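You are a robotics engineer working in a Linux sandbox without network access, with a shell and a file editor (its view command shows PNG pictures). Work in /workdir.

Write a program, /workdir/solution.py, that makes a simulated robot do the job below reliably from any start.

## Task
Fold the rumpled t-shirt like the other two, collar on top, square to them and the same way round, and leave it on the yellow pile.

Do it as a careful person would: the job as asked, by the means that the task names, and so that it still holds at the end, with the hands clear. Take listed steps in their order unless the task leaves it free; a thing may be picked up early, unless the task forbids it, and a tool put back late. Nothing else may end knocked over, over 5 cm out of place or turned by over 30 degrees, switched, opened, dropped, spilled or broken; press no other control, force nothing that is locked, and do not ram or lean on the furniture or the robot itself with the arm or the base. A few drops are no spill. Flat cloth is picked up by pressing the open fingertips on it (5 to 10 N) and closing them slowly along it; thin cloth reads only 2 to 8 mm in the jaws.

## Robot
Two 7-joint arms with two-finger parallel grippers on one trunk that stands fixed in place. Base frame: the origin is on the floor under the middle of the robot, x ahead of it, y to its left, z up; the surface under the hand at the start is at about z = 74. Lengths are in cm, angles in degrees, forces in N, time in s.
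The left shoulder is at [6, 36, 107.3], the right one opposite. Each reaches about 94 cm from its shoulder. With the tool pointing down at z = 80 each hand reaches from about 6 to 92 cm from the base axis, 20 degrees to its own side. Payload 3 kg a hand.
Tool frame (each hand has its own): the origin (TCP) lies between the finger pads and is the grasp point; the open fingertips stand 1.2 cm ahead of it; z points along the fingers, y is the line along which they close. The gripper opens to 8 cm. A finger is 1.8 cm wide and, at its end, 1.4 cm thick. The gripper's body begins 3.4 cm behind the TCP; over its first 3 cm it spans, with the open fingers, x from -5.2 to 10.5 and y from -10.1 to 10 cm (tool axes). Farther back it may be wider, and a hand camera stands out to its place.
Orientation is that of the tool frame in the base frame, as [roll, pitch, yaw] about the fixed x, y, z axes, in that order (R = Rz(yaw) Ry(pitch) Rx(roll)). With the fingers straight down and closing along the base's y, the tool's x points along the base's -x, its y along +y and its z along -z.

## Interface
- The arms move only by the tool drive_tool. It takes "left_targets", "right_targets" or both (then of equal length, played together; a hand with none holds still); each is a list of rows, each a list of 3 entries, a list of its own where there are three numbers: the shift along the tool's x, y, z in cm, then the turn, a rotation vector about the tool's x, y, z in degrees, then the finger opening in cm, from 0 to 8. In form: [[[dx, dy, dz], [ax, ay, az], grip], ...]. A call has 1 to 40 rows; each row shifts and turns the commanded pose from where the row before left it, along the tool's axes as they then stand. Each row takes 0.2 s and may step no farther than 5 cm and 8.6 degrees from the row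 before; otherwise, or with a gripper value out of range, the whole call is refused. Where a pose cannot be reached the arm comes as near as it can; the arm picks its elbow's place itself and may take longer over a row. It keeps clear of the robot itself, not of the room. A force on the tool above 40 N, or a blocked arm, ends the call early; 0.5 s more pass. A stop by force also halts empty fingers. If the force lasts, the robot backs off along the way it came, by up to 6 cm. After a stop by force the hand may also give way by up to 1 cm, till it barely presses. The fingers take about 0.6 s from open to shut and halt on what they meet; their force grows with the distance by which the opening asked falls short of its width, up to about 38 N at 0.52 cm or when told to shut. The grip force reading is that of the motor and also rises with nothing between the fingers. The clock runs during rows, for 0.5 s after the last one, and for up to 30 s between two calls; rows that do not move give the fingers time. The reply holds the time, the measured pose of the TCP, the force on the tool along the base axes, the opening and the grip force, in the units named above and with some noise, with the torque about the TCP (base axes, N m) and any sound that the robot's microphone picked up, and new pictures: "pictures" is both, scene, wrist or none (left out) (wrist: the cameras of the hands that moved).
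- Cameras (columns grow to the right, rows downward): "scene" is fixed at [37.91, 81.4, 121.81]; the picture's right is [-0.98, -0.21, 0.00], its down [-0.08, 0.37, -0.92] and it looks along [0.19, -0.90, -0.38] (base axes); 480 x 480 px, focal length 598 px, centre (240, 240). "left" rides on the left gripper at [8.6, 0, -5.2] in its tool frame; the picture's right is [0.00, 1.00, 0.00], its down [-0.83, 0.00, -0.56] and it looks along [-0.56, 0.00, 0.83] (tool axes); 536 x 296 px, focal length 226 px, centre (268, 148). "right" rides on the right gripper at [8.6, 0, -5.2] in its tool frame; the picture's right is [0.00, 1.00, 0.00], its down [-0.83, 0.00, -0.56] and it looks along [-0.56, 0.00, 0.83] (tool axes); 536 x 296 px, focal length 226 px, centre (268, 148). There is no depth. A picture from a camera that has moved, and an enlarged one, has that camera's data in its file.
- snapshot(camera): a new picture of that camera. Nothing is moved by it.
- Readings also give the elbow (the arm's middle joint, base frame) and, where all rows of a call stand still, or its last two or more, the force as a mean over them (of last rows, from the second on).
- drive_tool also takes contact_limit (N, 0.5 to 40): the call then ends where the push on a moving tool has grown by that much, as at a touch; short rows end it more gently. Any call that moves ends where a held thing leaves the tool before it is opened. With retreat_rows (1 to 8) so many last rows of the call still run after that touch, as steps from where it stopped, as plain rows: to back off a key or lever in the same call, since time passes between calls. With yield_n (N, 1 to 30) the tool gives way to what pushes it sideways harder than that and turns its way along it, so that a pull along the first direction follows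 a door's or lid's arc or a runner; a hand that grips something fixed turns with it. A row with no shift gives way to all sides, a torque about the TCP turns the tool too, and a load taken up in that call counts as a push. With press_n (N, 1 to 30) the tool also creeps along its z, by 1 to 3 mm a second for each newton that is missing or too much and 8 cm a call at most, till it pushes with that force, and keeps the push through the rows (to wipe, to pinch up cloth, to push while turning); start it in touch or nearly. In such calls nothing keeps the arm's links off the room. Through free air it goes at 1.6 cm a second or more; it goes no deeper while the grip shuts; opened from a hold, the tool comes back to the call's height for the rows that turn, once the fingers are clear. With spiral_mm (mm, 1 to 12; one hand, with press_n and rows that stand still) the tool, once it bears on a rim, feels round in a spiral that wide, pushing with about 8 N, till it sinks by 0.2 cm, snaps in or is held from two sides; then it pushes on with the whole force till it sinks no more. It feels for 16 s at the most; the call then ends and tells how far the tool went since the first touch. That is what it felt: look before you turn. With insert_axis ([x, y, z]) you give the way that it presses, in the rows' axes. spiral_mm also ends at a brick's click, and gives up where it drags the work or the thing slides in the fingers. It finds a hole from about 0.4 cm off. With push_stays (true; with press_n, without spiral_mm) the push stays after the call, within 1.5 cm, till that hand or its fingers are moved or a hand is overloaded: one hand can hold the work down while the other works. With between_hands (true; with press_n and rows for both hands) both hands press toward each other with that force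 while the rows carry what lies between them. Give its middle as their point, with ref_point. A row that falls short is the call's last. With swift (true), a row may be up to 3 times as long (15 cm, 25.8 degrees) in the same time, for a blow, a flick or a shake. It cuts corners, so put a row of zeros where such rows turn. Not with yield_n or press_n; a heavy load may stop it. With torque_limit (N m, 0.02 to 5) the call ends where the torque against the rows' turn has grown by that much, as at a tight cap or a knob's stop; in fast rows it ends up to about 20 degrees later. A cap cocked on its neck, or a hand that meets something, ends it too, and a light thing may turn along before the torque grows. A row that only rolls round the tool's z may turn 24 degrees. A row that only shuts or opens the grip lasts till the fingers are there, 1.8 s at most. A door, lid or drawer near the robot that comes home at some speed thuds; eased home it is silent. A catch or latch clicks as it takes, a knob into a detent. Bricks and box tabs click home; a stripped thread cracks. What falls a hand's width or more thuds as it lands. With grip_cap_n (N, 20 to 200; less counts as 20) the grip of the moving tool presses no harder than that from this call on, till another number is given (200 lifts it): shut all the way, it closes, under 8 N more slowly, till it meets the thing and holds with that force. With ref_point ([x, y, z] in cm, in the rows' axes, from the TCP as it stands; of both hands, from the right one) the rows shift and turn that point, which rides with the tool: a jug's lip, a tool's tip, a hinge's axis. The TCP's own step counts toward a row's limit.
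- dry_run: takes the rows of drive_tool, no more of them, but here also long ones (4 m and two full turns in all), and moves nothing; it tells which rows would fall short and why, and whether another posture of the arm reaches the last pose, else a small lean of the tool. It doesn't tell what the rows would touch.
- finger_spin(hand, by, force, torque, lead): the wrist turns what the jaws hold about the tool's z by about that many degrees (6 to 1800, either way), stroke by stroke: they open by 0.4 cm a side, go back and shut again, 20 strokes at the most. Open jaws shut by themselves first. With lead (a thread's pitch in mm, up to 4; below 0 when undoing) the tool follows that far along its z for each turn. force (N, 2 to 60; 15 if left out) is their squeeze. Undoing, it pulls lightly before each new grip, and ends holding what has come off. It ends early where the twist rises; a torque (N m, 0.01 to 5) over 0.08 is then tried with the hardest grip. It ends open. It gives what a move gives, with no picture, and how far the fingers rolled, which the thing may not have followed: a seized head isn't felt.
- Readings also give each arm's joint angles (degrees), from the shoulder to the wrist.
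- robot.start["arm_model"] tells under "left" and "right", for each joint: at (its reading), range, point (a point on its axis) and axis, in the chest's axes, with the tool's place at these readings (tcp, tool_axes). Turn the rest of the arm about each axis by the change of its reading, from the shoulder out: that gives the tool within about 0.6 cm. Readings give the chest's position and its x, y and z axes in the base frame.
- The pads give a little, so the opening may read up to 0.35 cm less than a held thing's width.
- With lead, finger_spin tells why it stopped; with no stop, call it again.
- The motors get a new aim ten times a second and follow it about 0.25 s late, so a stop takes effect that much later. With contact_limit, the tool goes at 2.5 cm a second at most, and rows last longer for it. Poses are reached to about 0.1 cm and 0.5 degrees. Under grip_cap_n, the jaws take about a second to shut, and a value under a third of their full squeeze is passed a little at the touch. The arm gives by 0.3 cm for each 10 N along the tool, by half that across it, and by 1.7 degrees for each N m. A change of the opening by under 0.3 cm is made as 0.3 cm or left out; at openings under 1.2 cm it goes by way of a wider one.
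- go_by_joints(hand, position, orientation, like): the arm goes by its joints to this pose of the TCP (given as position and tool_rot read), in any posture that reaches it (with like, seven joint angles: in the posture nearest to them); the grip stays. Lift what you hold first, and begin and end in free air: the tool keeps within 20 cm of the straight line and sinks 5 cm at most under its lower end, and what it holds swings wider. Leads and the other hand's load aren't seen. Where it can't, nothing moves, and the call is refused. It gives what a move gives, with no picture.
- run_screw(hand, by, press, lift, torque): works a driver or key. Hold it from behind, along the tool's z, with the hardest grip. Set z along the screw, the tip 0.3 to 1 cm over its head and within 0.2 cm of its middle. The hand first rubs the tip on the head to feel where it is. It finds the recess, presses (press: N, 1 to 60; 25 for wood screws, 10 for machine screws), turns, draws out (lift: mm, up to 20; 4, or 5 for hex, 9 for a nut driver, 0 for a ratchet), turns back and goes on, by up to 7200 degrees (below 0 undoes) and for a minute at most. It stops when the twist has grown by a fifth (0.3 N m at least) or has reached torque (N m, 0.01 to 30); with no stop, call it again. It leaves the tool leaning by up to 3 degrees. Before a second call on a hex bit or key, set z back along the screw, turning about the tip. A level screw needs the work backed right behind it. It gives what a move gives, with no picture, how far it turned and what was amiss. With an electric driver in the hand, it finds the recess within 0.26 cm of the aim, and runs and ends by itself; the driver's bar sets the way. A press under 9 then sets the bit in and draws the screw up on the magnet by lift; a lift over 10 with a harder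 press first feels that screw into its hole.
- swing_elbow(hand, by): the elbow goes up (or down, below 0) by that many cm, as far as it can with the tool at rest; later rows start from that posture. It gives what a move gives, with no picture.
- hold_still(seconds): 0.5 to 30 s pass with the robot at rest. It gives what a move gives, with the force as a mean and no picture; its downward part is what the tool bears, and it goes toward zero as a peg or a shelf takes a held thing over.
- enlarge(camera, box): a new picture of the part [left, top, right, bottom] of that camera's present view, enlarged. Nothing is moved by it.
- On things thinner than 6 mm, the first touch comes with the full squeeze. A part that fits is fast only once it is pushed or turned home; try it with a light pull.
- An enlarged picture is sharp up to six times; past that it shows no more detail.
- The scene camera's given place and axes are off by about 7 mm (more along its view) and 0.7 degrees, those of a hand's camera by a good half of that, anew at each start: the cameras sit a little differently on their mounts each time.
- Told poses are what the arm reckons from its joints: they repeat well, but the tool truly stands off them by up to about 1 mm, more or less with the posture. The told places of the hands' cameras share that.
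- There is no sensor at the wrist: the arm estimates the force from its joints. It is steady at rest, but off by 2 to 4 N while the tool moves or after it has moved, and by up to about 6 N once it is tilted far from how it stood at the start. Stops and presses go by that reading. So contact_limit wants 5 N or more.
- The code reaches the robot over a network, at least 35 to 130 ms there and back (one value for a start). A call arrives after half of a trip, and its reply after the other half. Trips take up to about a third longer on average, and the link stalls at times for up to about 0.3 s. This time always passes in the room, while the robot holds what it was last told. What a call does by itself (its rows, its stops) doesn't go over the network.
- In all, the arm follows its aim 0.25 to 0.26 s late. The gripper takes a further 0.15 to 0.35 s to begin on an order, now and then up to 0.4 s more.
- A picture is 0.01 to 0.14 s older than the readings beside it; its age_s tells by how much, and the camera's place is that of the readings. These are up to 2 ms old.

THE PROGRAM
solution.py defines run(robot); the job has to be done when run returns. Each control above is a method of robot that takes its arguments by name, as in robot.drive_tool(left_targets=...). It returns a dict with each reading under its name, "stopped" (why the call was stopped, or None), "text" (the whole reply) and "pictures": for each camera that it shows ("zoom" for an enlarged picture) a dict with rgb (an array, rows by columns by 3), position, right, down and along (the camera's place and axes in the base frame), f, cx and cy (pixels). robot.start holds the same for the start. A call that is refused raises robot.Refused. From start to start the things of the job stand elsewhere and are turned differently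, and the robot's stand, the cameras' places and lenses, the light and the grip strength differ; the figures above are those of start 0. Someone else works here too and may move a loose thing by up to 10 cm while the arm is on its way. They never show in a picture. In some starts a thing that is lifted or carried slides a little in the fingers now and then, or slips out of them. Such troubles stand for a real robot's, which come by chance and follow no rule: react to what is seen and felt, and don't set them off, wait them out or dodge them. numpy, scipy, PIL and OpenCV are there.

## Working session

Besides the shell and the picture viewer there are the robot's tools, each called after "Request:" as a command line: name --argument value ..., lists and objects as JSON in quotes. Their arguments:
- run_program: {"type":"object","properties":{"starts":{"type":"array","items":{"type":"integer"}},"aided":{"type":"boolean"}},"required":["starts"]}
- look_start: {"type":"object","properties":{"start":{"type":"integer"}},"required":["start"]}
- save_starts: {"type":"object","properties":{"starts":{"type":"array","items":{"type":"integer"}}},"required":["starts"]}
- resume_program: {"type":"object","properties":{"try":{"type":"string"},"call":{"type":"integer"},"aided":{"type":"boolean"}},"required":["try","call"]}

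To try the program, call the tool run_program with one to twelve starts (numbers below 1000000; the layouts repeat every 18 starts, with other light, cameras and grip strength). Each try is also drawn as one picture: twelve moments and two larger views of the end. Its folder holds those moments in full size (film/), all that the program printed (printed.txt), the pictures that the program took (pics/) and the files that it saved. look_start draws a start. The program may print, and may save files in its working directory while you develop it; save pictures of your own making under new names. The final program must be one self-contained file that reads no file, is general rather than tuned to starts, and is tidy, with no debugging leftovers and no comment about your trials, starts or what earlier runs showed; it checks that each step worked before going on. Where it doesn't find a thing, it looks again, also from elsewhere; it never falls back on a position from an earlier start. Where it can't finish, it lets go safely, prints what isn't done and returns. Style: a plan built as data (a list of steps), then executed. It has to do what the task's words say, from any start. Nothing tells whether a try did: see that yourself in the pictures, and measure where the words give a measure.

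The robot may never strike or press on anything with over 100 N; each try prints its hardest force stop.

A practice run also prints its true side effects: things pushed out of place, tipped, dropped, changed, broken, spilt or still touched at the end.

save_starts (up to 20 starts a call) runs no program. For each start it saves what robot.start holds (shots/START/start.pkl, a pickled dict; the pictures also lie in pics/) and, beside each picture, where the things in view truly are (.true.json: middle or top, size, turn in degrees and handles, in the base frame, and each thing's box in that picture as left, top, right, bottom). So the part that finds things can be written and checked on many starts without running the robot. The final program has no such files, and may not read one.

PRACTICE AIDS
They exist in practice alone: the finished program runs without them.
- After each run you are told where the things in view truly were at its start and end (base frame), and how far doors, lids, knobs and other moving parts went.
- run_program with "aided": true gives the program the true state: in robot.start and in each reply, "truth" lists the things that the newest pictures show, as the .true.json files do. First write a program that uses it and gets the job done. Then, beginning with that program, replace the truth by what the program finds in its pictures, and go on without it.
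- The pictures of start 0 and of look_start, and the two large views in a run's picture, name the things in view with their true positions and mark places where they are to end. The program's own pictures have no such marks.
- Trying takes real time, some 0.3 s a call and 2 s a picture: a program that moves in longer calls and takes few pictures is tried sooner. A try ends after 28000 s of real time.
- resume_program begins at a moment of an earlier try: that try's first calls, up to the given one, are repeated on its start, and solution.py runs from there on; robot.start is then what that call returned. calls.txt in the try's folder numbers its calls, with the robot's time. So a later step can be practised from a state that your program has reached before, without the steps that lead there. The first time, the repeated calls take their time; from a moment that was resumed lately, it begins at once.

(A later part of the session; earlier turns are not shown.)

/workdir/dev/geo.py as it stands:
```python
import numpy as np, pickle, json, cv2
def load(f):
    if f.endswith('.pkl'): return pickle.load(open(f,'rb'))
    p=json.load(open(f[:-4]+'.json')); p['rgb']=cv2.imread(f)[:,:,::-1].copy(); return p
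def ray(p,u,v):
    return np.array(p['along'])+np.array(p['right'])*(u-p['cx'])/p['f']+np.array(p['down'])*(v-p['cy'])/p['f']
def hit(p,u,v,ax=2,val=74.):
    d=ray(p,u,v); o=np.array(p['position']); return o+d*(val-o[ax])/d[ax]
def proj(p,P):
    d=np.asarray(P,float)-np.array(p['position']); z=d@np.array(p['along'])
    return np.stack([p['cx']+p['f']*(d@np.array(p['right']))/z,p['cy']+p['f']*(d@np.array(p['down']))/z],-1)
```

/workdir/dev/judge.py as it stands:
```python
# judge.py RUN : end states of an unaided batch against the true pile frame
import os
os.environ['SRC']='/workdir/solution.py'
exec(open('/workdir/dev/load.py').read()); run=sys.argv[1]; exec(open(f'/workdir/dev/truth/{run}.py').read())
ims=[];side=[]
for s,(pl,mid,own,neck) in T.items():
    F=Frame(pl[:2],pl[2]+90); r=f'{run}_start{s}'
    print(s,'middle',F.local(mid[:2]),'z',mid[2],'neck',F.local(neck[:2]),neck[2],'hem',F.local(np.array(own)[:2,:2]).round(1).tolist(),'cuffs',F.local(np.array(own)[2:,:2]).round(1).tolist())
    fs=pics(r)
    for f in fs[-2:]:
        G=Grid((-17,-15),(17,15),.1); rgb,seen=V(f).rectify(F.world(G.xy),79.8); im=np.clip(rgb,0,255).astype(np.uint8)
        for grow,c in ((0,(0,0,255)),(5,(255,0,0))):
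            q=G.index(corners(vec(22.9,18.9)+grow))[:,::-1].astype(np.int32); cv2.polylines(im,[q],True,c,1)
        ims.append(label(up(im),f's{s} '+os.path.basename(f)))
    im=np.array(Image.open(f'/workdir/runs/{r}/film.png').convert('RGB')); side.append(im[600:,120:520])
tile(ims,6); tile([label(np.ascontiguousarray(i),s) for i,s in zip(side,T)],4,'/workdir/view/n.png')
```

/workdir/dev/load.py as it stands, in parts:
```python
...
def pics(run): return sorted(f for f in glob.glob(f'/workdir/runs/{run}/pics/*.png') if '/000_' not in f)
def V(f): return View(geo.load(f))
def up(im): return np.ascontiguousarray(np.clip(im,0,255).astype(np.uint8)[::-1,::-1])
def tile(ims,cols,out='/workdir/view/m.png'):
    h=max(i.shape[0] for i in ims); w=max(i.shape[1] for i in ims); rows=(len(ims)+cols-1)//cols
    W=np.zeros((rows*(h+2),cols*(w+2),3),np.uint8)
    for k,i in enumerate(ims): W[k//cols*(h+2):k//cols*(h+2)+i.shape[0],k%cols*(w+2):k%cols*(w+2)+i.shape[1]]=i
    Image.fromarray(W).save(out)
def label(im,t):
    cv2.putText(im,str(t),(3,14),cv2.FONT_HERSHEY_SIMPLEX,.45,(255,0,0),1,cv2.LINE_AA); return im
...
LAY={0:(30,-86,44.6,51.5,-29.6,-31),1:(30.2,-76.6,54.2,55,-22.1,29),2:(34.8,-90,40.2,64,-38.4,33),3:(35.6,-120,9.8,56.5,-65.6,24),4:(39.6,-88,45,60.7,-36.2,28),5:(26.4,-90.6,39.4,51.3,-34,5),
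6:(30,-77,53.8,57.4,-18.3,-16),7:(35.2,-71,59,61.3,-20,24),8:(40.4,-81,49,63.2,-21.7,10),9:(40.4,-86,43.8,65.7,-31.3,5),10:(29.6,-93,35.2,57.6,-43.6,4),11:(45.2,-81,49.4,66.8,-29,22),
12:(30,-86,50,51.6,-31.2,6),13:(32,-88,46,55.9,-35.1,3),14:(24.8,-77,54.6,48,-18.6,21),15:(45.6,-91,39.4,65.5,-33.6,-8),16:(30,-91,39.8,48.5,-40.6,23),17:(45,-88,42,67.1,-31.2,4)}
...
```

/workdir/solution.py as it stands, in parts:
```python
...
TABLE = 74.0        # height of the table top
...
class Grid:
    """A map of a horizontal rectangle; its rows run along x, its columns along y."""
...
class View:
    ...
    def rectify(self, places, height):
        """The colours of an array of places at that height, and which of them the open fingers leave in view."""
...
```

Request:
run_program --starts '[212,213,214,215,216,217,218,219,220,221,222,223]' --aided false

```text
start 212: the program ran to its end; ended at 398 s after 236 calls; force stops 0; side effects: none; picture: runs/044_start212/film.png
truly, at the start (base frame, cm): yellow pile top [48.3, -18.0, 78.0], turned -70.0 degrees; yellow t-shirt middle [64.1, 38.1, 76.2], its own corners (two of the hem, then the upper outer ends) [[68.9, 40.9, 74.3], [63.8, 37.5, 74.2], [60.2, 43.9, 74.1], [69.6, 27.1, 74.1]], the middle of its top edge [59.9, 34.2, 74.2], 22% lying open; yellow pile middle [48.0, -18.6, 77.1], turned -69.0 degrees; folded yellow t-shirt middle [48.8, -17.8, 75.0], turned -72.0 degrees
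truly, at the end (base frame, cm): yellow pile top [48.3, -18.0, 78.0], turned -70.0 degrees; yellow t-shirt middle [46.7, -19.1, 80.0], its own corners (two of the hem, then the upper outer ends) [[51.1, -14.3, 78.3], [56.1, -21.5, 78.3], [48.5, -18.7, 79.9], [47.2, -15.0, 80.2]], the middle of its top edge [58.7, -15.6, 78.3], 27% lying open; yellow pile middle [48.0, -18.6, 77.1], turned -69.0 degrees; folded yellow t-shirt middle [48.8, -17.8, 75.0], turned -72.0 degrees
Could not lay it flat, face down: the shirt offers no good hold.
The shirt lies folded on the pile.

start 213: the program ran to its end; ended at 297 s after 167 calls; force stops 1, the hardest at 40 N; side effects: none; picture: runs/044_start213/film.png
truly, at the start (base frame, cm): yellow pile top [66.1, -33.2, 78.0], turned -99.0 degrees; yellow t-shirt middle [81.4, 20.5, 76.2], its own corners (two of the hem, then the upper outer ends) [[86.7, 22.1, 74.3], [80.9, 20.0, 74.2], [78.9, 27.1, 74.1], [84.2, 8.5, 74.1]], the middle of its top edge [76.3, 17.6, 74.2], 22% lying open; yellow pile middle [65.5, -33.6, 77.1], turned -98.0 degrees; folded yellow t-shirt middle [66.5, -34.0, 75.0], turned -100.0 degrees
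truly, at the end (base frame, cm): yellow pile top [66.1, -32.9, 78.0], turned -98.0 degrees; yellow t-shirt middle [63.5, -32.7, 80.0], its own corners (two of the hem, then the upper outer ends) [[73.2, -28.0, 78.3], [70.6, -38.8, 78.3], [64.8, -33.6, 79.9], [69.2, -33.0, 79.9]], the middle of its top edge [75.3, -34.6, 78.3], 28% lying open; yellow pile middle [65.6, -33.3, 77.1], turned -97.0 degrees; folded yellow t-shirt middle [66.4, -34.3, 75.0], turned -98.0 degrees
Could not spread the shirt: a move did not arrive: stopped in row 2 (left hand): the force on the tool passed its limit at 40 N (the readings are from after the stop); the commanded pose is now the measured one.
The shirt lies folded on the pile.

start 214: the program ran to its end; ended at 515 s after 300 calls; force stops 0; side effects: none; picture: runs/044_start214/film.png
truly, at the start (base frame, cm): yellow pile top [48.8, -39.9, 78.0], turned -68.0 degrees; yellow t-shirt middle [64.3, 25.8, 76.2], its own corners (two of the hem, then the upper outer ends) [[69.8, 26.7, 74.3], [63.7, 25.3, 74.2], [62.8, 32.6, 74.1], [65.5, 13.5, 74.2]], the middle of its top edge [58.9, 23.6, 74.2], 22% lying open; yellow pile middle [48.5, -40.6, 77.1], turned -67.0 degrees; folded yellow t-shirt middle [49.2, -39.8, 75.0], turned -70.0 degrees
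truly, at the end (base frame, cm): yellow pile top [48.8, -39.9, 78.0], turned -68.0 degrees; yellow t-shirt middle [47.7, -40.7, 79.9], its own corners (two of the hem, then the upper outer ends) [[51.9, -34.9, 78.6], [58.0, -41.3, 78.7], [49.2, -35.9, 81.2], [52.7, -35.6, 80.2]], the middle of its top edge [58.9, -36.5, 78.3], 28% lying open; yellow pile middle [48.5, -40.6, 77.1], turned -67.0 degrees; folded yellow t-shirt middle [49.2, -39.8, 75.0], turned -70.0 degrees
Could not check how it lies: the shirt does not lie square on the pile.
The shirt lies folded on the pile.

start 215: the program ran to its end; ended at 278 s after 155 calls; force stops 0; side effects: none; picture: runs/044_start215/film.png
truly, at the start (base frame, cm): yellow pile top [67.6, -30.8, 78.0], turned -88.0 degrees; yellow t-shirt middle [76.8, 22.6, 76.2], its own corners (two of the hem, then the upper outer ends) [[82.1, 24.4, 74.3], [76.4, 22.1, 74.2], [74.3, 29.2, 74.1], [79.9, 10.7, 74.2]], the middle of its top edge [71.9, 19.7, 74.2], 22% lying open; yellow pile middle [67.1, -31.2, 77.1], turned -86.0 degrees; folded yellow t-shirt middle [68.4, -30.6, 75.0], turned -89.0 degrees
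truly, at the end (base frame, cm): yellow pile top [67.5, -30.1, 78.0], turned -89.0 degrees; yellow t-shirt middle [64.9, -30.1, 79.7], its own corners (two of the hem, then the upper outer ends) [[71.2, -23.1, 78.6], [69.4, -36.4, 78.8], [69.5, -34.1, 78.2], [70.7, -31.7, 79.4]], the middle of its top edge [78.8, -28.6, 78.1], 32% lying open; yellow pile middle [67.0, -30.6, 77.1], turned -88.0 degrees; folded yellow t-shirt middle [68.1, -30.8, 75.0], turned -89.0 degrees
The shirt lies folded on the pile.

start 216: the program ran to its end; ended at 806 s after 471 calls; force stops 0; side effects: none; picture: runs/044_start216/film.png
truly, at the start (base frame, cm): yellow pile top [52.2, -29.4, 78.0], turned -122.0 degrees; yellow t-shirt middle [70.3, 33.3, 76.2], its own corners (two of the hem, then the upper outer ends) [[75.0, 36.3, 74.3], [69.9, 32.7, 74.2], [66.2, 39.0, 74.1], [76.2, 22.5, 74.2]], the middle of its top edge [66.2, 29.2, 74.2], 22% lying open; yellow pile middle [51.5, -29.6, 77.1], turned -121.0 degrees; folded yellow t-shirt middle [52.4, -29.3, 75.0], turned -123.0 degrees
truly, at the end (base frame, cm): yellow pile top [52.2, -29.4, 78.0], turned -122.0 degrees; yellow t-shirt middle [50.3, -28.3, 79.8], its own corners (two of the hem, then the upper outer ends) [[59.9, -26.6, 78.4], [51.7, -37.1, 78.8], [55.4, -29.2, 80.5], [53.5, -32.0, 79.4]], the middle of its top edge [61.0, -34.2, 78.3], 29% lying open; yellow pile middle [51.5, -29.6, 77.1], turned -121.0 degrees; folded yellow t-shirt middle [52.4, -29.3, 75.0], turned -123.0 degrees
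Could not check how it lies: the shirt does not lie square on the pile.
Could not check the size: the sides are not folded straight.
The shirt lies folded on the pile.

start 217: the program ran to its end; ended at 237 s after 141 calls; force stops 0; side effects: none; picture: runs/044_start217/film.png
truly, at the start (base frame, cm): yellow pile top [55.3, -21.4, 78.0], turned -63.0 degrees; yellow t-shirt middle [68.4, 38.3, 76.2], its own corners (two of the hem, then the upper outer ends) [[72.7, 41.8, 74.3], [68.1, 37.6, 74.2], [63.6, 43.5, 74.1], [75.5, 28.2, 74.2]], the middle of its top edge [64.8, 33.7, 74.2], 22% lying open; yellow pile middle [55.1, -22.0, 77.1], turned -61.0 degrees; folded yellow t-shirt middle [55.7, -21.6, 75.0], turned -64.0 degrees
truly, at the end (base frame, cm): yellow pile top [55.3, -21.4, 78.0], turned -63.0 degrees; yellow t-shirt middle [54.1, -21.4, 79.7], its own corners (two of the hem, then the upper outer ends) [[56.2, -13.8, 78.3], [64.9, -22.1, 78.5], [56.0, -16.4, 81.2], [59.9, -19.6, 79.3]], the middle of its top edge [64.9, -16.6, 78.3], 29% lying open; yellow pile middle [55.1, -22.0, 77.1], turned -61.0 degrees; folded yellow t-shirt middle [55.7, -21.6, 75.0], turned -64.0 degrees
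The shirt lies folded on the pile.

start 218: the program ran to its end; ended at 354 s after 209 calls; force stops 0; side effects: none; picture: runs/044_start218/film.png
truly, at the start (base frame, cm): yellow pile top [64.2, -37.7, 78.0], turned -59.0 degrees; yellow t-shirt middle [70.8, 23.4, 76.2], its own corners (two of the hem, then the upper outer ends) [[75.8, 25.9, 74.3], [70.4, 22.9, 74.2], [67.3, 29.5, 74.1], [75.6, 12.1, 74.2]], the middle of its top edge [66.3, 19.8, 74.2], 22% lying open; yellow pile middle [64.0, -38.3, 77.1], turned -57.0 degrees; folded yellow t-shirt middle [64.5, -37.8, 75.0], turned -60.0 degrees
truly, at the end (base frame, cm): yellow pile top [64.2, -37.7, 78.0], turned -58.0 degrees; yellow t-shirt middle [63.1, -38.7, 79.7], its own corners (two of the hem, then the upper outer ends) [[68.5, -32.4, 78.3], [71.0, -39.6, 78.6], [66.5, -39.5, 79.6], [68.5, -40.5, 80.2]], the middle of its top edge [73.8, -33.3, 78.4], 27% lying open; yellow pile middle [64.0, -38.3, 77.1], turned -57.0 degrees; folded yellow t-shirt middle [64.5, -37.8, 75.0], turned -60.0 degrees
Could not lay the shirt on the pile: a move did not arrive: stopped in row 8 (right hand): the arm was blocked; the commanded pose is now the measured one.
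The shirt lies folded on the pile.

start 219: the program ran to its end; ended at 1238 s after 722 calls; force stops 0; side effects: none; picture: runs/044_start219/film.png
truly, at the start (base frame, cm): yellow pile top [57.1, -65.8, 78.0], turned -65.0 degrees; yellow t-shirt middle [67.7, -5.4, 76.2], its own corners (two of the hem, then the upper outer ends) [[72.1, -2.0, 74.3], [67.4, -6.1, 74.2], [63.2, -0.1, 74.1], [74.5, -15.7, 74.1]], the middle of its top edge [64.0, -9.8, 74.2], 22% lying open; yellow pile middle [56.9, -66.5, 77.1], turned -63.0 degrees; folded yellow t-shirt middle [57.5, -66.0, 75.0], turned -66.0 degrees
truly, at the end (base frame, cm): yellow pile top [59.3, -63.6, 78.0], turned -54.0 degrees; yellow t-shirt middle [65.4, -12.7, 74.8], its own corners (two of the hem, then the upper outer ends) [[73.7, -39.7, 74.9], [50.9, -21.6, 75.3], [64.6, 2.0, 75.6], [49.0, -17.4, 75.0]], the middle of its top edge [64.1, 3.3, 74.2], 50% lying open; yellow pile middle [59.2, -64.3, 77.1], turned -52.0 degrees; folded yellow t-shirt middle [59.8, -64.3, 75.0], turned -53.0 degrees
Could not check how it lies: the shirt does not lie square on the pile.
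Could not spread the shirt: the shirt lies out of reach.
Could not lay it flat, face down: the shirt offers no good hold.
Could not check how it lies: the shirt does not lie square on the pile.
Could not spread the shirt: the shirt lies out of reach.
Could not lay it flat, face down: the shirt offers no good hold.
Could not find the shirt and the pile: go_by_joints was refused: it found no way there; nothing moved.
Could not find the shirt and the pile: go_by_joints was refused: it found no way there; nothing moved.
Could not find the shirt and the pile: go_by_joints was refused: it found no way there; nothing moved.
Could not find the shirt and the pile: go_by_joints was refused: it found no way there; nothing moved.
Could not find the shirt and the pile: go_by_joints was refused: it found no way there; nothing moved.
Could not find the shirt and the pile: go_by_joints was refused: it found no way there; nothing moved.
Could not find the shirt and the pile: go_by_joints was refused: it found no way there; nothing moved.
Could not find the shirt and the pile: go_by_joints was refused: it found no way there; nothing moved.
Could not find the shirt and the pile: go_by_joints was refused: it found no way there; nothing moved.
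Could not find the shirt and the pile: go_by_joints was refused: it found no way there; nothing moved.
Could not find the shirt and the pile: go_by_joints was refused: it found no way there; nothing moved.
Could not find the shirt and the pile: go_by_joints was refused: it found no way there; nothing moved.
Could not find the shirt and the pile: go_by_joints was refused: it found no way there; nothing moved.
Could not find the shirt and the pile: go_by_joints was refused: it found no way there; nothing moved.
Could not find the shirt and the pile: go_by_joints was refused: it found no way there; nothing moved.
Not done: find the shirt and the pile; spread the shirt; lay it flat, face down; fold one side in; check that fold; fold the other side in; check the width; fold it in half; check the size; have the pile within reach; lay the shirt on the pile; check how it lies; have the pile in its place.

start 220: the program ran to its end; ended at 533 s after 315 calls; force stops 0; side effects: none; picture: runs/044_start220/film.png
truly, at the start (base frame, cm): yellow pile top [60.9, -35.5, 78.0], turned -63.0 degrees; yellow t-shirt middle [74.3, 27.4, 76.2], its own corners (two of the hem, then the upper outer ends) [[79.3, 29.7, 74.3], [73.9, 26.8, 74.2], [70.9, 33.5, 74.1], [78.9, 15.9, 74.1]], the middle of its top edge [69.8, 23.8, 74.2], 22% lying open; yellow pile middle [60.7, -36.2, 77.1], turned -61.0 degrees; folded yellow t-shirt middle [61.3, -35.7, 75.0], turned -64.0 degrees
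truly, at the end (base frame, cm): yellow pile top [60.9, -35.5, 78.0], turned -63.0 degrees; yellow t-shirt middle [60.5, -36.8, 80.0], its own corners (two of the hem, then the upper outer ends) [[64.0, -29.9, 78.7], [69.3, -37.7, 78.5], [63.2, -31.7, 80.4], [63.9, -36.6, 78.8]], the middle of its top edge [71.7, -31.5, 77.9], 29% lying open; yellow pile middle [60.7, -36.2, 77.1], turned -61.0 degrees; folded yellow t-shirt middle [61.3, -35.7, 75.0], turned -64.0 degrees
Could not spread the shirt: the right hand does not hold the shirt.
Could not lay it flat, face down: the shirt does not lie flat.
The shirt lies folded on the pile.

start 221: the program ran to its end; ended at 373 s after 223 calls; force stops 1, the hardest at 40 N; side effects: none; picture: runs/044_start221/film.png
truly, at the start (base frame, cm): yellow pile top [51.8, -33.4, 78.0], turned -86.0 degrees; yellow t-shirt middle [64.2, 20.5, 76.2], its own corners (two of the hem, then the upper outer ends) [[69.6, 21.8, 74.3], [63.7, 20.0, 74.2], [62.2, 27.2, 74.1], [66.4, 8.3, 74.2]], the middle of its top edge [59.0, 17.9, 74.2], 22% lying open; yellow pile middle [51.3, -33.9, 77.1], turned -85.0 degrees; folded yellow t-shirt middle [52.5, -33.1, 75.0], turned -87.0 degrees
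truly, at the end (base frame, cm): yellow pile top [51.8, -33.4, 78.0], turned -86.0 degrees; yellow t-shirt middle [48.4, -33.8, 79.9], its own corners (two of the hem, then the upper outer ends) [[56.5, -29.4, 78.4], [55.9, -39.8, 78.3], [52.6, -30.4, 80.2], [50.8, -37.8, 80.3]], the middle of its top edge [60.4, -32.3, 78.3], 27% lying open; yellow pile middle [51.3, -33.9, 77.1], turned -84.0 degrees; folded yellow t-shirt middle [52.5, -33.1, 75.0], turned -87.0 degrees
Could not check the size: a move did not arrive: out of reach.
Could not check the size: a move did not arrive: out of reach.
The shirt lies folded on the pile.

start 222: the program ran to its end; ended at 396 s after 233 calls; force stops 0; side effects: none; picture: runs/044_start222/film.png
truly, at the start (base frame, cm): yellow pile top [58.0, -18.0, 78.0], turned -107.0 degrees; yellow t-shirt middle [73.0, 36.1, 76.2], its own corners (two of the hem, then the upper outer ends) [[78.3, 37.9, 74.3], [72.5, 35.5, 74.2], [70.3, 42.5, 74.1], [76.3, 24.2, 74.1]], the middle of its top edge [68.1, 33.0, 74.2], 22% lying open; yellow pile middle [57.4, -18.3, 77.1], turned -106.0 degrees; folded yellow t-shirt middle [58.4, -18.2, 75.0], turned -109.0 degrees
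truly, at the end (base frame, cm): yellow pile top [58.0, -18.0, 78.0], turned -107.0 degrees; yellow t-shirt middle [56.0, -18.0, 79.7], its own corners (two of the hem, then the upper outer ends) [[65.6, -16.8, 78.5], [62.0, -27.1, 78.5], [62.3, -17.4, 80.0], [59.2, -11.3, 80.5]], the middle of its top edge [67.3, -22.1, 78.3], 29% lying open; yellow pile middle [57.4, -18.3, 77.1], turned -106.0 degrees; folded yellow t-shirt middle [58.4, -18.2, 75.0], turned -109.0 degrees
Could not lay it flat, face down: the shirt offers no good hold.
Could not fold the other side in: the edge of the shirt is not where it was.
Could not fold the other side in: the edge of the shirt is not where it was.
The shirt lies folded on the pile.

start 223: the program ran to its end; ended at 434 s after 256 calls; force stops 0; side effects: none; picture: runs/044_start223/film.png
truly, at the start (base frame, cm): yellow pile top [61.6, -19.3, 78.0], turned -67.0 degrees; yellow t-shirt middle [74.5, 48.4, 76.2], its own corners (two of the hem, then the upper outer ends) [[79.4, 51.0, 74.3], [74.1, 47.8, 74.2], [70.9, 54.5, 74.1], [79.4, 37.2, 74.1]], the middle of its top edge [70.0, 44.7, 74.2], 22% lying open; yellow pile middle [61.3, -19.9, 77.1], turned -66.0 degrees; folded yellow t-shirt middle [62.1, -19.3, 75.0], turned -69.0 degrees
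truly, at the end (base frame, cm): yellow pile top [61.6, -19.3, 78.0], turned -67.0 degrees; yellow t-shirt middle [60.7, -20.0, 79.7], its own corners (two of the hem, then the upper outer ends) [[64.8, -15.0, 78.5], [69.9, -23.5, 78.6], [63.4, -14.8, 80.9], [66.6, -16.0, 79.7]], the middle of its top edge [72.5, -15.7, 77.3], 29% lying open; yellow pile middle [61.3, -19.9, 77.1], turned -66.0 degrees; folded yellow t-shirt middle [62.1, -19.3, 75.0], turned -69.0 degrees
Could not lay it flat, face down: the shirt offers no good hold.
Could not lay it flat, face down: the shirt offers no good hold.
The shirt lies folded on the pile.
```

```bash
cd /workdir; cat > dev/truth/044.py <<'EOF'
T={
212:((48.0,-18.6,-69),(46.7,-19.1,80.0),[[51.1,-14.3,78.3],[56.1,-21.5,78.3],[48.5,-18.7,79.9],[47.2,-15.0,80.2]],(58.7,-15.6,78.3)),
213:((65.6,-33.3,-97),(63.5,-32.7,80.0),[[73.2,-28.0,78.3],[70.6,-38.8,78.3],[64.8,-33.6,79.9],[69.2,-33.0,79.9]],(75.3,-34.6,78.3)),
214:((48.5,-40.6,-67),(47.7,-40.7,79.9),[[51.9,-34.9,78.6],[58.0,-41.3,78.7],[49.2,-35.9,81.2],[52.7,-35.6,80.2]],(58.9,-36.5,78.3)),
215:((67.0,-30.6,-88),(64.9,-30.1,79.7),[[71.2,-23.1,78.6],[69.4,-36.4,78.8],[69.5,-34.1,78.2],[70.7,-31.7,79.4]],(78.8,-28.6,78.1)),
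216:((51.5,-29.6,-121),(50.3,-28.3,79.8),[[59.9,-26.6,78.4],[51.7,-37.1,78.8],[55.4,-29.2,80.5],[53.5,-32.0,79.4]],(61.0,-34.2,78.3)),
217:((55.1,-22.0,-61),(54.1,-21.4,79.7),[[56.2,-13.8,78.3],[64.9,-22.1,78.5],[56.0,-16.4,81.2],[59.9,-19.6,79.3]],(64.9,-16.6,78.3)),
218:((64.0,-38.3,-57),(63.1,-38.7,79.7),[[68.5,-32.4,78.3],[71.0,-39.6,78.6],[66.5,-39.5,79.6],[68.5,-40.5,80.2]],(73.8,-33.3,78.4)),
220:((60.7,-36.2,-61),(60.5,-36.8,80.0),[[64.0,-29.9,78.7],[69.3,-37.7,78.5],[63.2,-31.7,80.4],[63.9,-36.6,78.8]],(71.7,-31.5,77.9)),
221:((51.3,-33.9,-84),(48.4,-33.8,79.9),[[56.5,-29.4,78.4],[55.9,-39.8,78.3],[52.6,-30.4,80.2],[50.8,-37.8,80.3]],(60.4,-32.3,78.3)),
222:((57.4,-18.3,-106),(56.0,-18.0,79.7),[[65.6,-16.8,78.5],[62.0,-27.1,78.5],[62.3,-17.4,80.0],[59.2,-11.3,80.5]],(67.3,-22.1,78.3)),
223:((61.3,-19.9,-66),(60.7,-20.0,79.7),[[64.8,-15.0,78.5],[69.9,-23.5,78.6],[63.4,-14.8,80.9],[66.6,-16.0,79.7]],(72.5,-15.7,77.3)),
}
EOF
python3 dev/judge.py 044
```

```text
212 middle [-1.4 -0. ] z 80.0 neck [11.1 -1. ] 78.3 hem [[4.4, 2.9], [6.5, -5.6]] cuffs [[0.4, -0.3], [0.5, 3.6]]
213 middle [-2.2  0.3] z 80.0 neck [ 9.8 -0.1] 78.3 hem [[6.9, 6.2], [5.6, -4.8]] cuffs [[-0.8, -0.4], [3.5, 0.7]]
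214 middle [-0.8  0.2] z 79.9 neck [11.2 -0.3] 78.3 hem [[5.4, 3.9], [8.5, -4.4]] cuffs [[2.5, 4.1], [5.8, 3.0]]
215 middle [-2.1  0.6] z 79.7 neck [11.9  1.6] 78.1 hem [[4.5, 7.3], [2.2, -5.9]] cuffs [[2.4, -3.6], [3.7, -1.2]]
216 middle [-1.7  0.5] z 79.8 neck [10.5  0.9] 78.3 hem [[5.7, 6.9], [4.0, -6.3]] cuffs [[3.1, 2.4], [3.0, -1.0]]
217 middle [-0.6  1. ] z 79.7 neck [11.2 -0. ] 78.3 hem [[4.9, 6.6], [8.5, -4.8]] cuffs [[3.5, 4.5], [5.4, -0.2]]
218 middle [-1.   0.2] z 79.7 neck [10.9 -1.1] 78.4 hem [[7.0, 2.5], [5.2, -4.9]] cuffs [[1.4, -2.4], [2.6, -4.3]]
220 middle [-0.5 -0.4] z 80.0 neck [11.9 -1.2] 77.9 hem [[5.9, 3.9], [6.8, -5.5]] cuffs [[4.4, 2.7], [2.6, -1.9]]
221 middle [-2.9  0.4] z 79.9 neck [9.2 0.6] 78.3 hem [[5.6, 3.9], [4.0, -6.3]] cuffs [[1.7, 3.3], [-0.9, -3.8]]
222 middle [-1.4 -0.1] z 79.7 neck [10.6 -0.9] 78.3 hem [[7.5, 3.7], [6.8, -7.2]] cuffs [[4.5, 2.2], [-0.2, 7.2]]
223 middle [-0.6  0.2] z 79.7 neck [11.9 -0.7] 77.3 hem [[5.2, 3.1], [6.4, -6.8]] cuffs [[4.0, 3.8], [6.4, 1.4]]
```

View /workdir/view/m.png

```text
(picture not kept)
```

View /workdir/runs/044_start219/film.png

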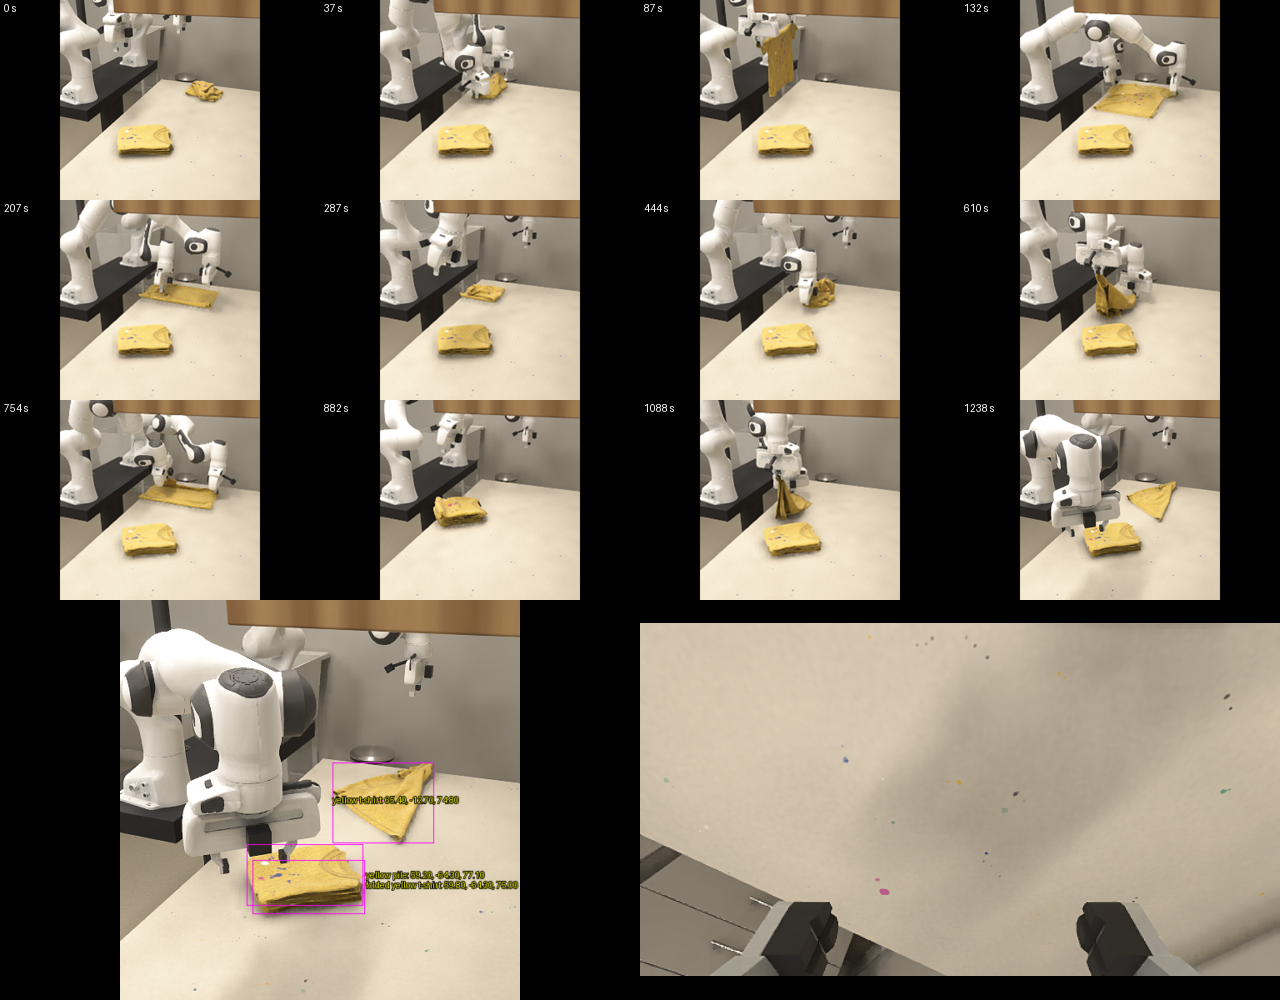

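```bash
cd /workdir && tail -90 runs/044_start219/calls.txt | head -50; tail -5 runs/044_start219/calls.txt; ls runs/044_start219/film
```

```text
617 1130.1 s drive_tool
618 1131.5 s drive_tool
619 1133.4 s drive_tool
620 1134.2 s drive_tool
621 1135.4 s drive_tool
622 1136.2 s drive_tool
623 1137.2 s drive_tool
624 1138.3 s drive_tool
625 1139.6 s drive_tool
626 1141.8 s drive_tool
627 1142.7 s drive_tool
628 1143.6 s drive_tool
629 1144.5 s drive_tool
630 1145.5 s drive_tool
631 1146.6 s drive_tool
632 1148.0 s drive_tool
633 1149.9 s drive_tool
634 1150.8 s drive_tool
635 1151.8 s drive_tool
636 1152.7 s drive_tool
637 1153.7 s drive_tool
638 1154.5 s drive_tool
639 1155.8 s drive_tool
640 1158.0 s drive_tool
641 1158.9 s drive_tool
642 1159.9 s drive_tool
643 1160.7 s drive_tool
644 1161.7 s drive_tool
645 1162.8 s drive_tool
646 1164.0 s drive_tool
647 1165.8 s drive_tool
648 1166.6 s drive_tool
649 1167.6 s drive_tool
650 1168.5 s drive_tool
651 1169.5 s drive_tool
652 1170.3 s drive_tool
653 1171.7 s drive_tool
654 1174.6 s drive_tool
655 1175.6 s drive_tool
656 1176.5 s drive_tool
657 1178.0 s drive_tool
658 1179.1 s drive_tool
659 1181.1 s drive_tool
660 1183.3 s drive_tool
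661 1185.5 s drive_tool
662 1186.5 s drive_tool
663 1187.5 s drive_tool
664 1188.4 s drive_tool
665 1189.5 s drive_tool
666 1190.5 s drive_tool
702 1233.2 s drive_tool
703 1235.1 s drive_tool
704 1235.9 s drive_tool
705 1236.8 s drive_tool
706 1237.6 s drive_tool
00_0s.png
01_37s.png
02_87s.png
03_132s.png
04_207s.png
05_287s.png
06_444s.png
07_610s.png
08_754s.png
09_882s.png
10_1088s.png
11_1238s.png
```

```bash
cd /workdir && cat > dev/seq.py <<'EOF'
# seq.py RUN_start T0 T1 : the program's own pictures between two robot times, as maps of the table
import os
os.environ['SRC']='/workdir/solution.py'
exec(open('/workdir/dev/load.py').read()); r=sys.argv[1]; t0,t1=map(float,sys.argv[2:4]); raw=len(sys.argv)>4
calls=[l.split() for l in open(f'/workdir/runs/{r}/calls.txt')]; snaps=[c for c in calls if c[3]=='snapshot']; fs=pics(r); ims=[]
L=LAY[int(r.split('start')[1])%18]
for c,f in zip(snaps,fs):
    if t0<=float(c[1])<=t1:
        v=V(f)
        if raw: im=cv2.resize(np.uint8(v.rgb),(430,238))
        else:
            G=Grid((L[0]-5,max(L[1],-95)),(L[0]+62,L[2]+5),.33); im=up(v.rectify(G.xy,TABLE+1)[0]*v.rectify(G.xy,TABLE+1)[1][...,None])
        ims.append(label(im,f'#{c[0]} {c[1]}s {f.split("_")[-1][0]} {v.origin.round(0)}'))
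tile(ims,4 if raw else 5); print(len(ims))
EOF
python3 dev/seq.py 044_start219 285 480; sed -n 160,275p runs/044_start219/calls.txt | awk '{printf "%s:%s:%s  ", $1,$2,substr($4,1,5)}'
```

```text
23
160:311.9:drive  161:316.2:drive  162:317.7:drive  163:320.3:drive  164:320.4:snaps  165:323.6:drive  166:323.8:snaps  167:323.9:snaps  168:324.9:drive  169:326.9:drive  170:328.9:drive  171:331.4:drive  172:334.2:drive  173:336.8:drive  174:338.1:swing  175:339.8:hold_  176:343.0:drive  177:344.8:drive  178:346.9:drive  179:350.3:drive  180:352.0:go_by  181:352.1:snaps  182:354.4:drive  183:354.5:snaps  184:356.3:drive  185:357.9:drive  186:359.3:drive  187:362.0:drive  188:363.5:drive  189:375.0:drive  190:377.2:drive  191:380.6:drive  192:382.5:go_by  193:384.3:go_by  194:384.4:snaps  195:384.6:snaps  196:386.6:drive  197:389.0:go_by  198:391.4:go_by  199:391.5:snaps  200:391.6:snaps  201:393.9:drive  202:394.0:snaps  203:394.1:snaps  204:397.6:drive  205:400.9:drive  206:403.4:drive  207:404.8:drive  208:406.6:drive  209:410.5:drive  210:411.7:hold_  211:411.8:snaps  212:415.5:drive  213:415.6:snaps  214:419.7:drive  215:423.3:drive  216:424.1:drive  217:425.0:drive  218:426.2:drive  219:427.4:drive  220:430.4:drive  221:430.6:snaps  222:430.7:snaps  223:433.4:drive  224:433.6:snaps  225:436.8:drive  226:437.0:snaps  227:439.3:drive  228:441.8:drive  229:444.2:drive  230:447.6:drive  231:448.8:hold_  232:448.9:snaps  233:452.3:drive  234:452.5:snaps  235:454.7:drive  236:456.2:drive  237:459.1:drive  238:460.8:drive  239:461.8:drive  240:464.1:drive  241:465.2:hold_  242:465.4:snaps  243:468.4:drive  244:468.6:snaps  245:470.4:drive  246:471.9:drive  247:474.3:drive  248:475.8:drive  249:476.8:drive  250:479.0:drive  251:480.2:hold_  252:480.3:snaps  253:483.0:drive  254:483.1:snaps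  255:484.8:drive  256:486.2:drive  257:488.9:drive  258:490.3:drive  259:493.2:drive  260:496.2:drive  261:497.4:drive  262:498.8:drive  263:501.3:drive  264:503.2:go_by  265:503.3:snaps  266:505.0:drive  267:505.9:drive  268:507.1:drive  269:509.0:drive  270:510.3:go_by  271:510.4:snaps  272:510.6:snaps  273:513.3:drive  274:516.7:go_by  275:516.8:snaps  
```

View /workdir/view/m.png

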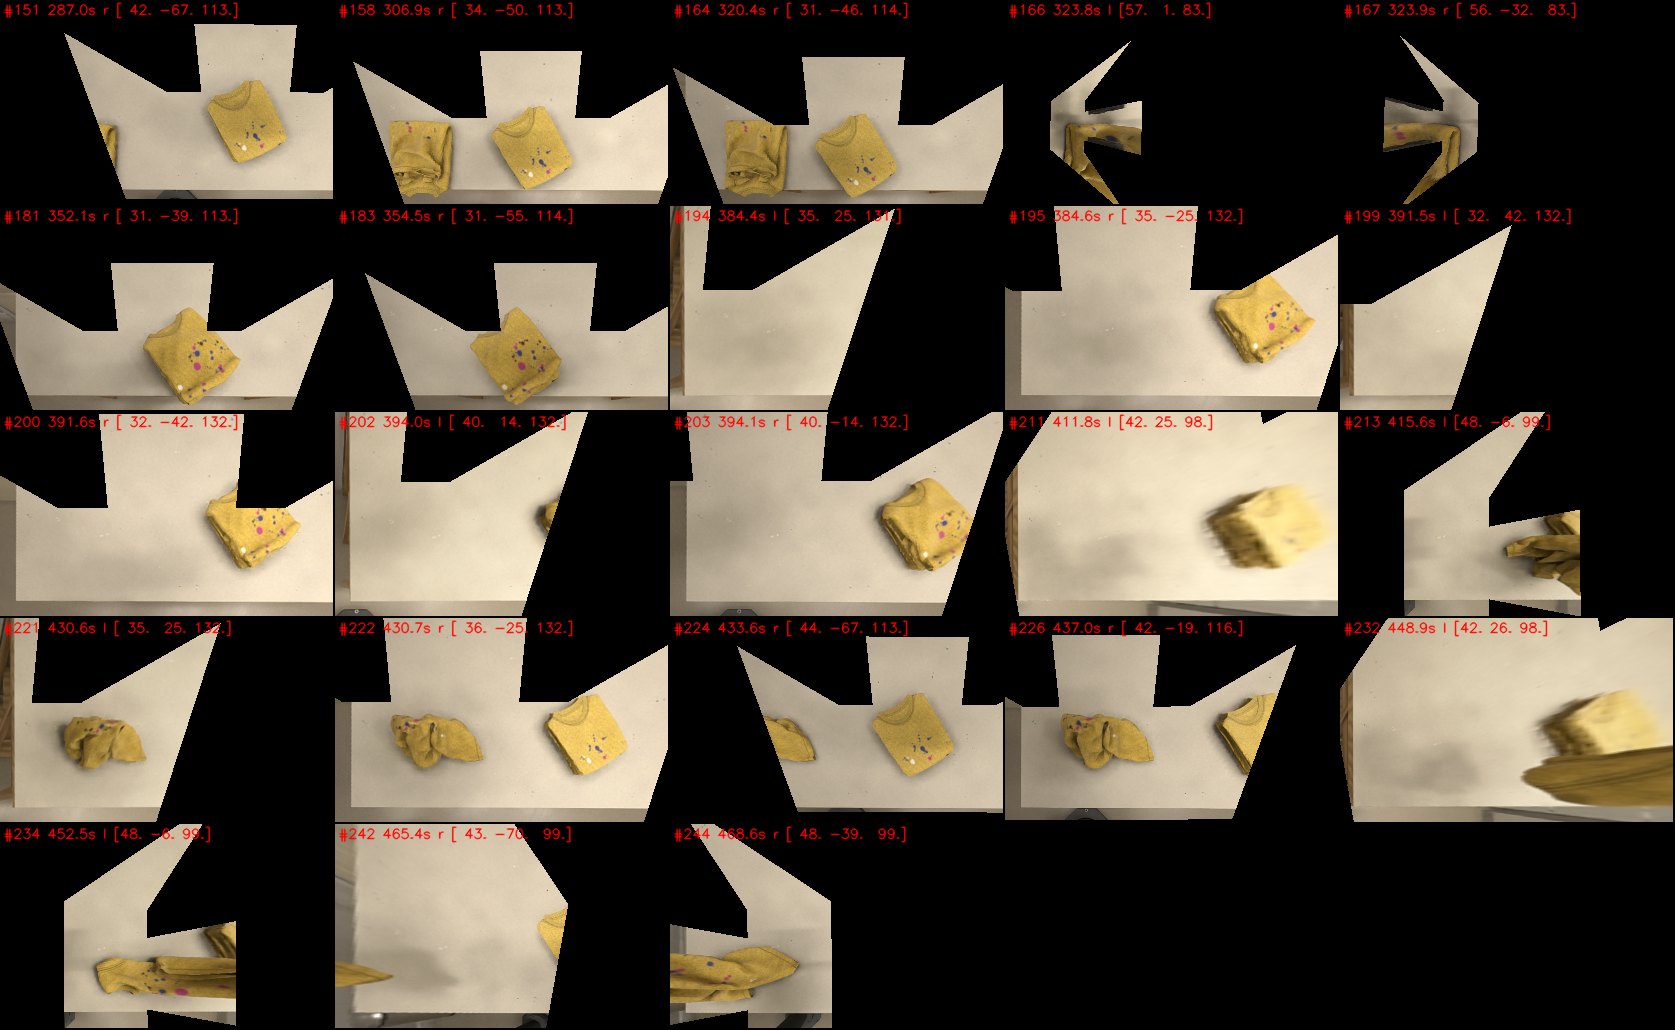

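```bash
cd /workdir && python3 dev/rej.py 044; python3 dev/rej.py 044 214 216 219 221 > /dev/null; cp view/m.png view/n.png; python3 dev/seq.py 044_start219 815 1240
```

```text
212 383.0 [21.8 18.2]  | max 0.6 med 0.5 stick 0.1 rear -0.1 | max 0.6 med -0.1 stick 0.7 rear 0.5 collar [ 0.6 -0.8] top 6.75
213 263.8 [20.8 18.6]  | max 1.7 med 0.6 stick 1.1 rear 0.9 | max 0.5 med -0.3 stick 0.8 rear 0.8 collar [ 0.  -1.2] top 8.0
214 221.4 [22.2 18.6]  | max 2.6 med 1.2 stick 1.5 rear -0.1 | max 0.6 med 0.2 stick 0.4 rear 0.5 collar [ 0.8 -0.3] top 7.75
214 500.8 [22.2 18.6]  | max 0.6 med 0.5 stick 0.1 rear -0.2 | max 0.4 med -0.2 stick 0.5 rear 0.5 collar [ 1.8 -0.2] top 7.25
215 243.4 [20.3 18.3]  | max 1.9 med 0.9 stick 1.1 rear 1.2 | max 0.4 med 0.2 stick 0.1 rear 1.1 collar [0.1 1.8] top 6.75
216 318.4 [22.  18.4]  | max 1.0 med -0.6 stick 1.5 rear 0.5 | max 1.5 med 0.9 stick 0.7 rear 0.5 collar [ 0.6 -1.8] top 7.0
216 795.6 [22.  18.4]  | max 1.0 med 0.6 stick 0.4 rear 0.4 | max 1.3 med 0.6 stick 0.6 rear -0.1 collar [0.5 0.5] top 6.75
217 223.9 [21.9 18.4]  | max 1.9 med 1.0 stick 0.9 rear -0.2 | max 0.1 med -0.4 stick 0.5 rear 0.4 collar [1.4 0.2] top 5.75
218 342.3 [21.7 18.4]  | max 0.9 med 0.8 stick 0.1 rear -0.1 | max 0.1 med -0.3 stick 0.4 rear 0.8 collar [ 1.7 -0.5] top 6.5
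219 339.8 [23.  18.9]  | max 0.4 med 0.1 stick 0.4 rear 0.4 | max 0.5 med -0.2 stick 0.7 rear 0.3 collar [3.3 0.6] top 8.75
219 862.4 [23.1 18.9]  | max 1.6 med 1.3 stick 0.3 rear 0.0 | max 0.3 med -0.2 stick 0.6 rear 0.4 collar [ 2.6 -0.2] top 8.25
220 517.0 [22.1 18.6]  | max 0.6 med 0.5 stick 0.1 rear -0.2 | max 1.1 med 0.8 stick 0.3 rear 0.5 collar [ 2.  -0.9] top 7.75
221 360.8 [22.4 18.6]  | max 0.2 med 0.1 stick 0.1 rear 1.0 | max -0.1 med -0.4 stick 0.3 rear 1.1 collar [-1.   0.9] top 8.25
222 372.6 [21.9 18.2]  | max 0.5 med -0.6 stick 1.2 rear 0.8 | max 2.1 med 1.4 stick 0.7 rear 0.6 collar [ 0.8 -0.5] top 6.0
223 419.3 [22.3 18.7]  | max 0.6 med 0.5 stick 0.1 rear 0.0 | max 0.4 med -0.0 stick 0.5 rear 0.4 collar [ 2.4 -1.5] top 7.0
29
```

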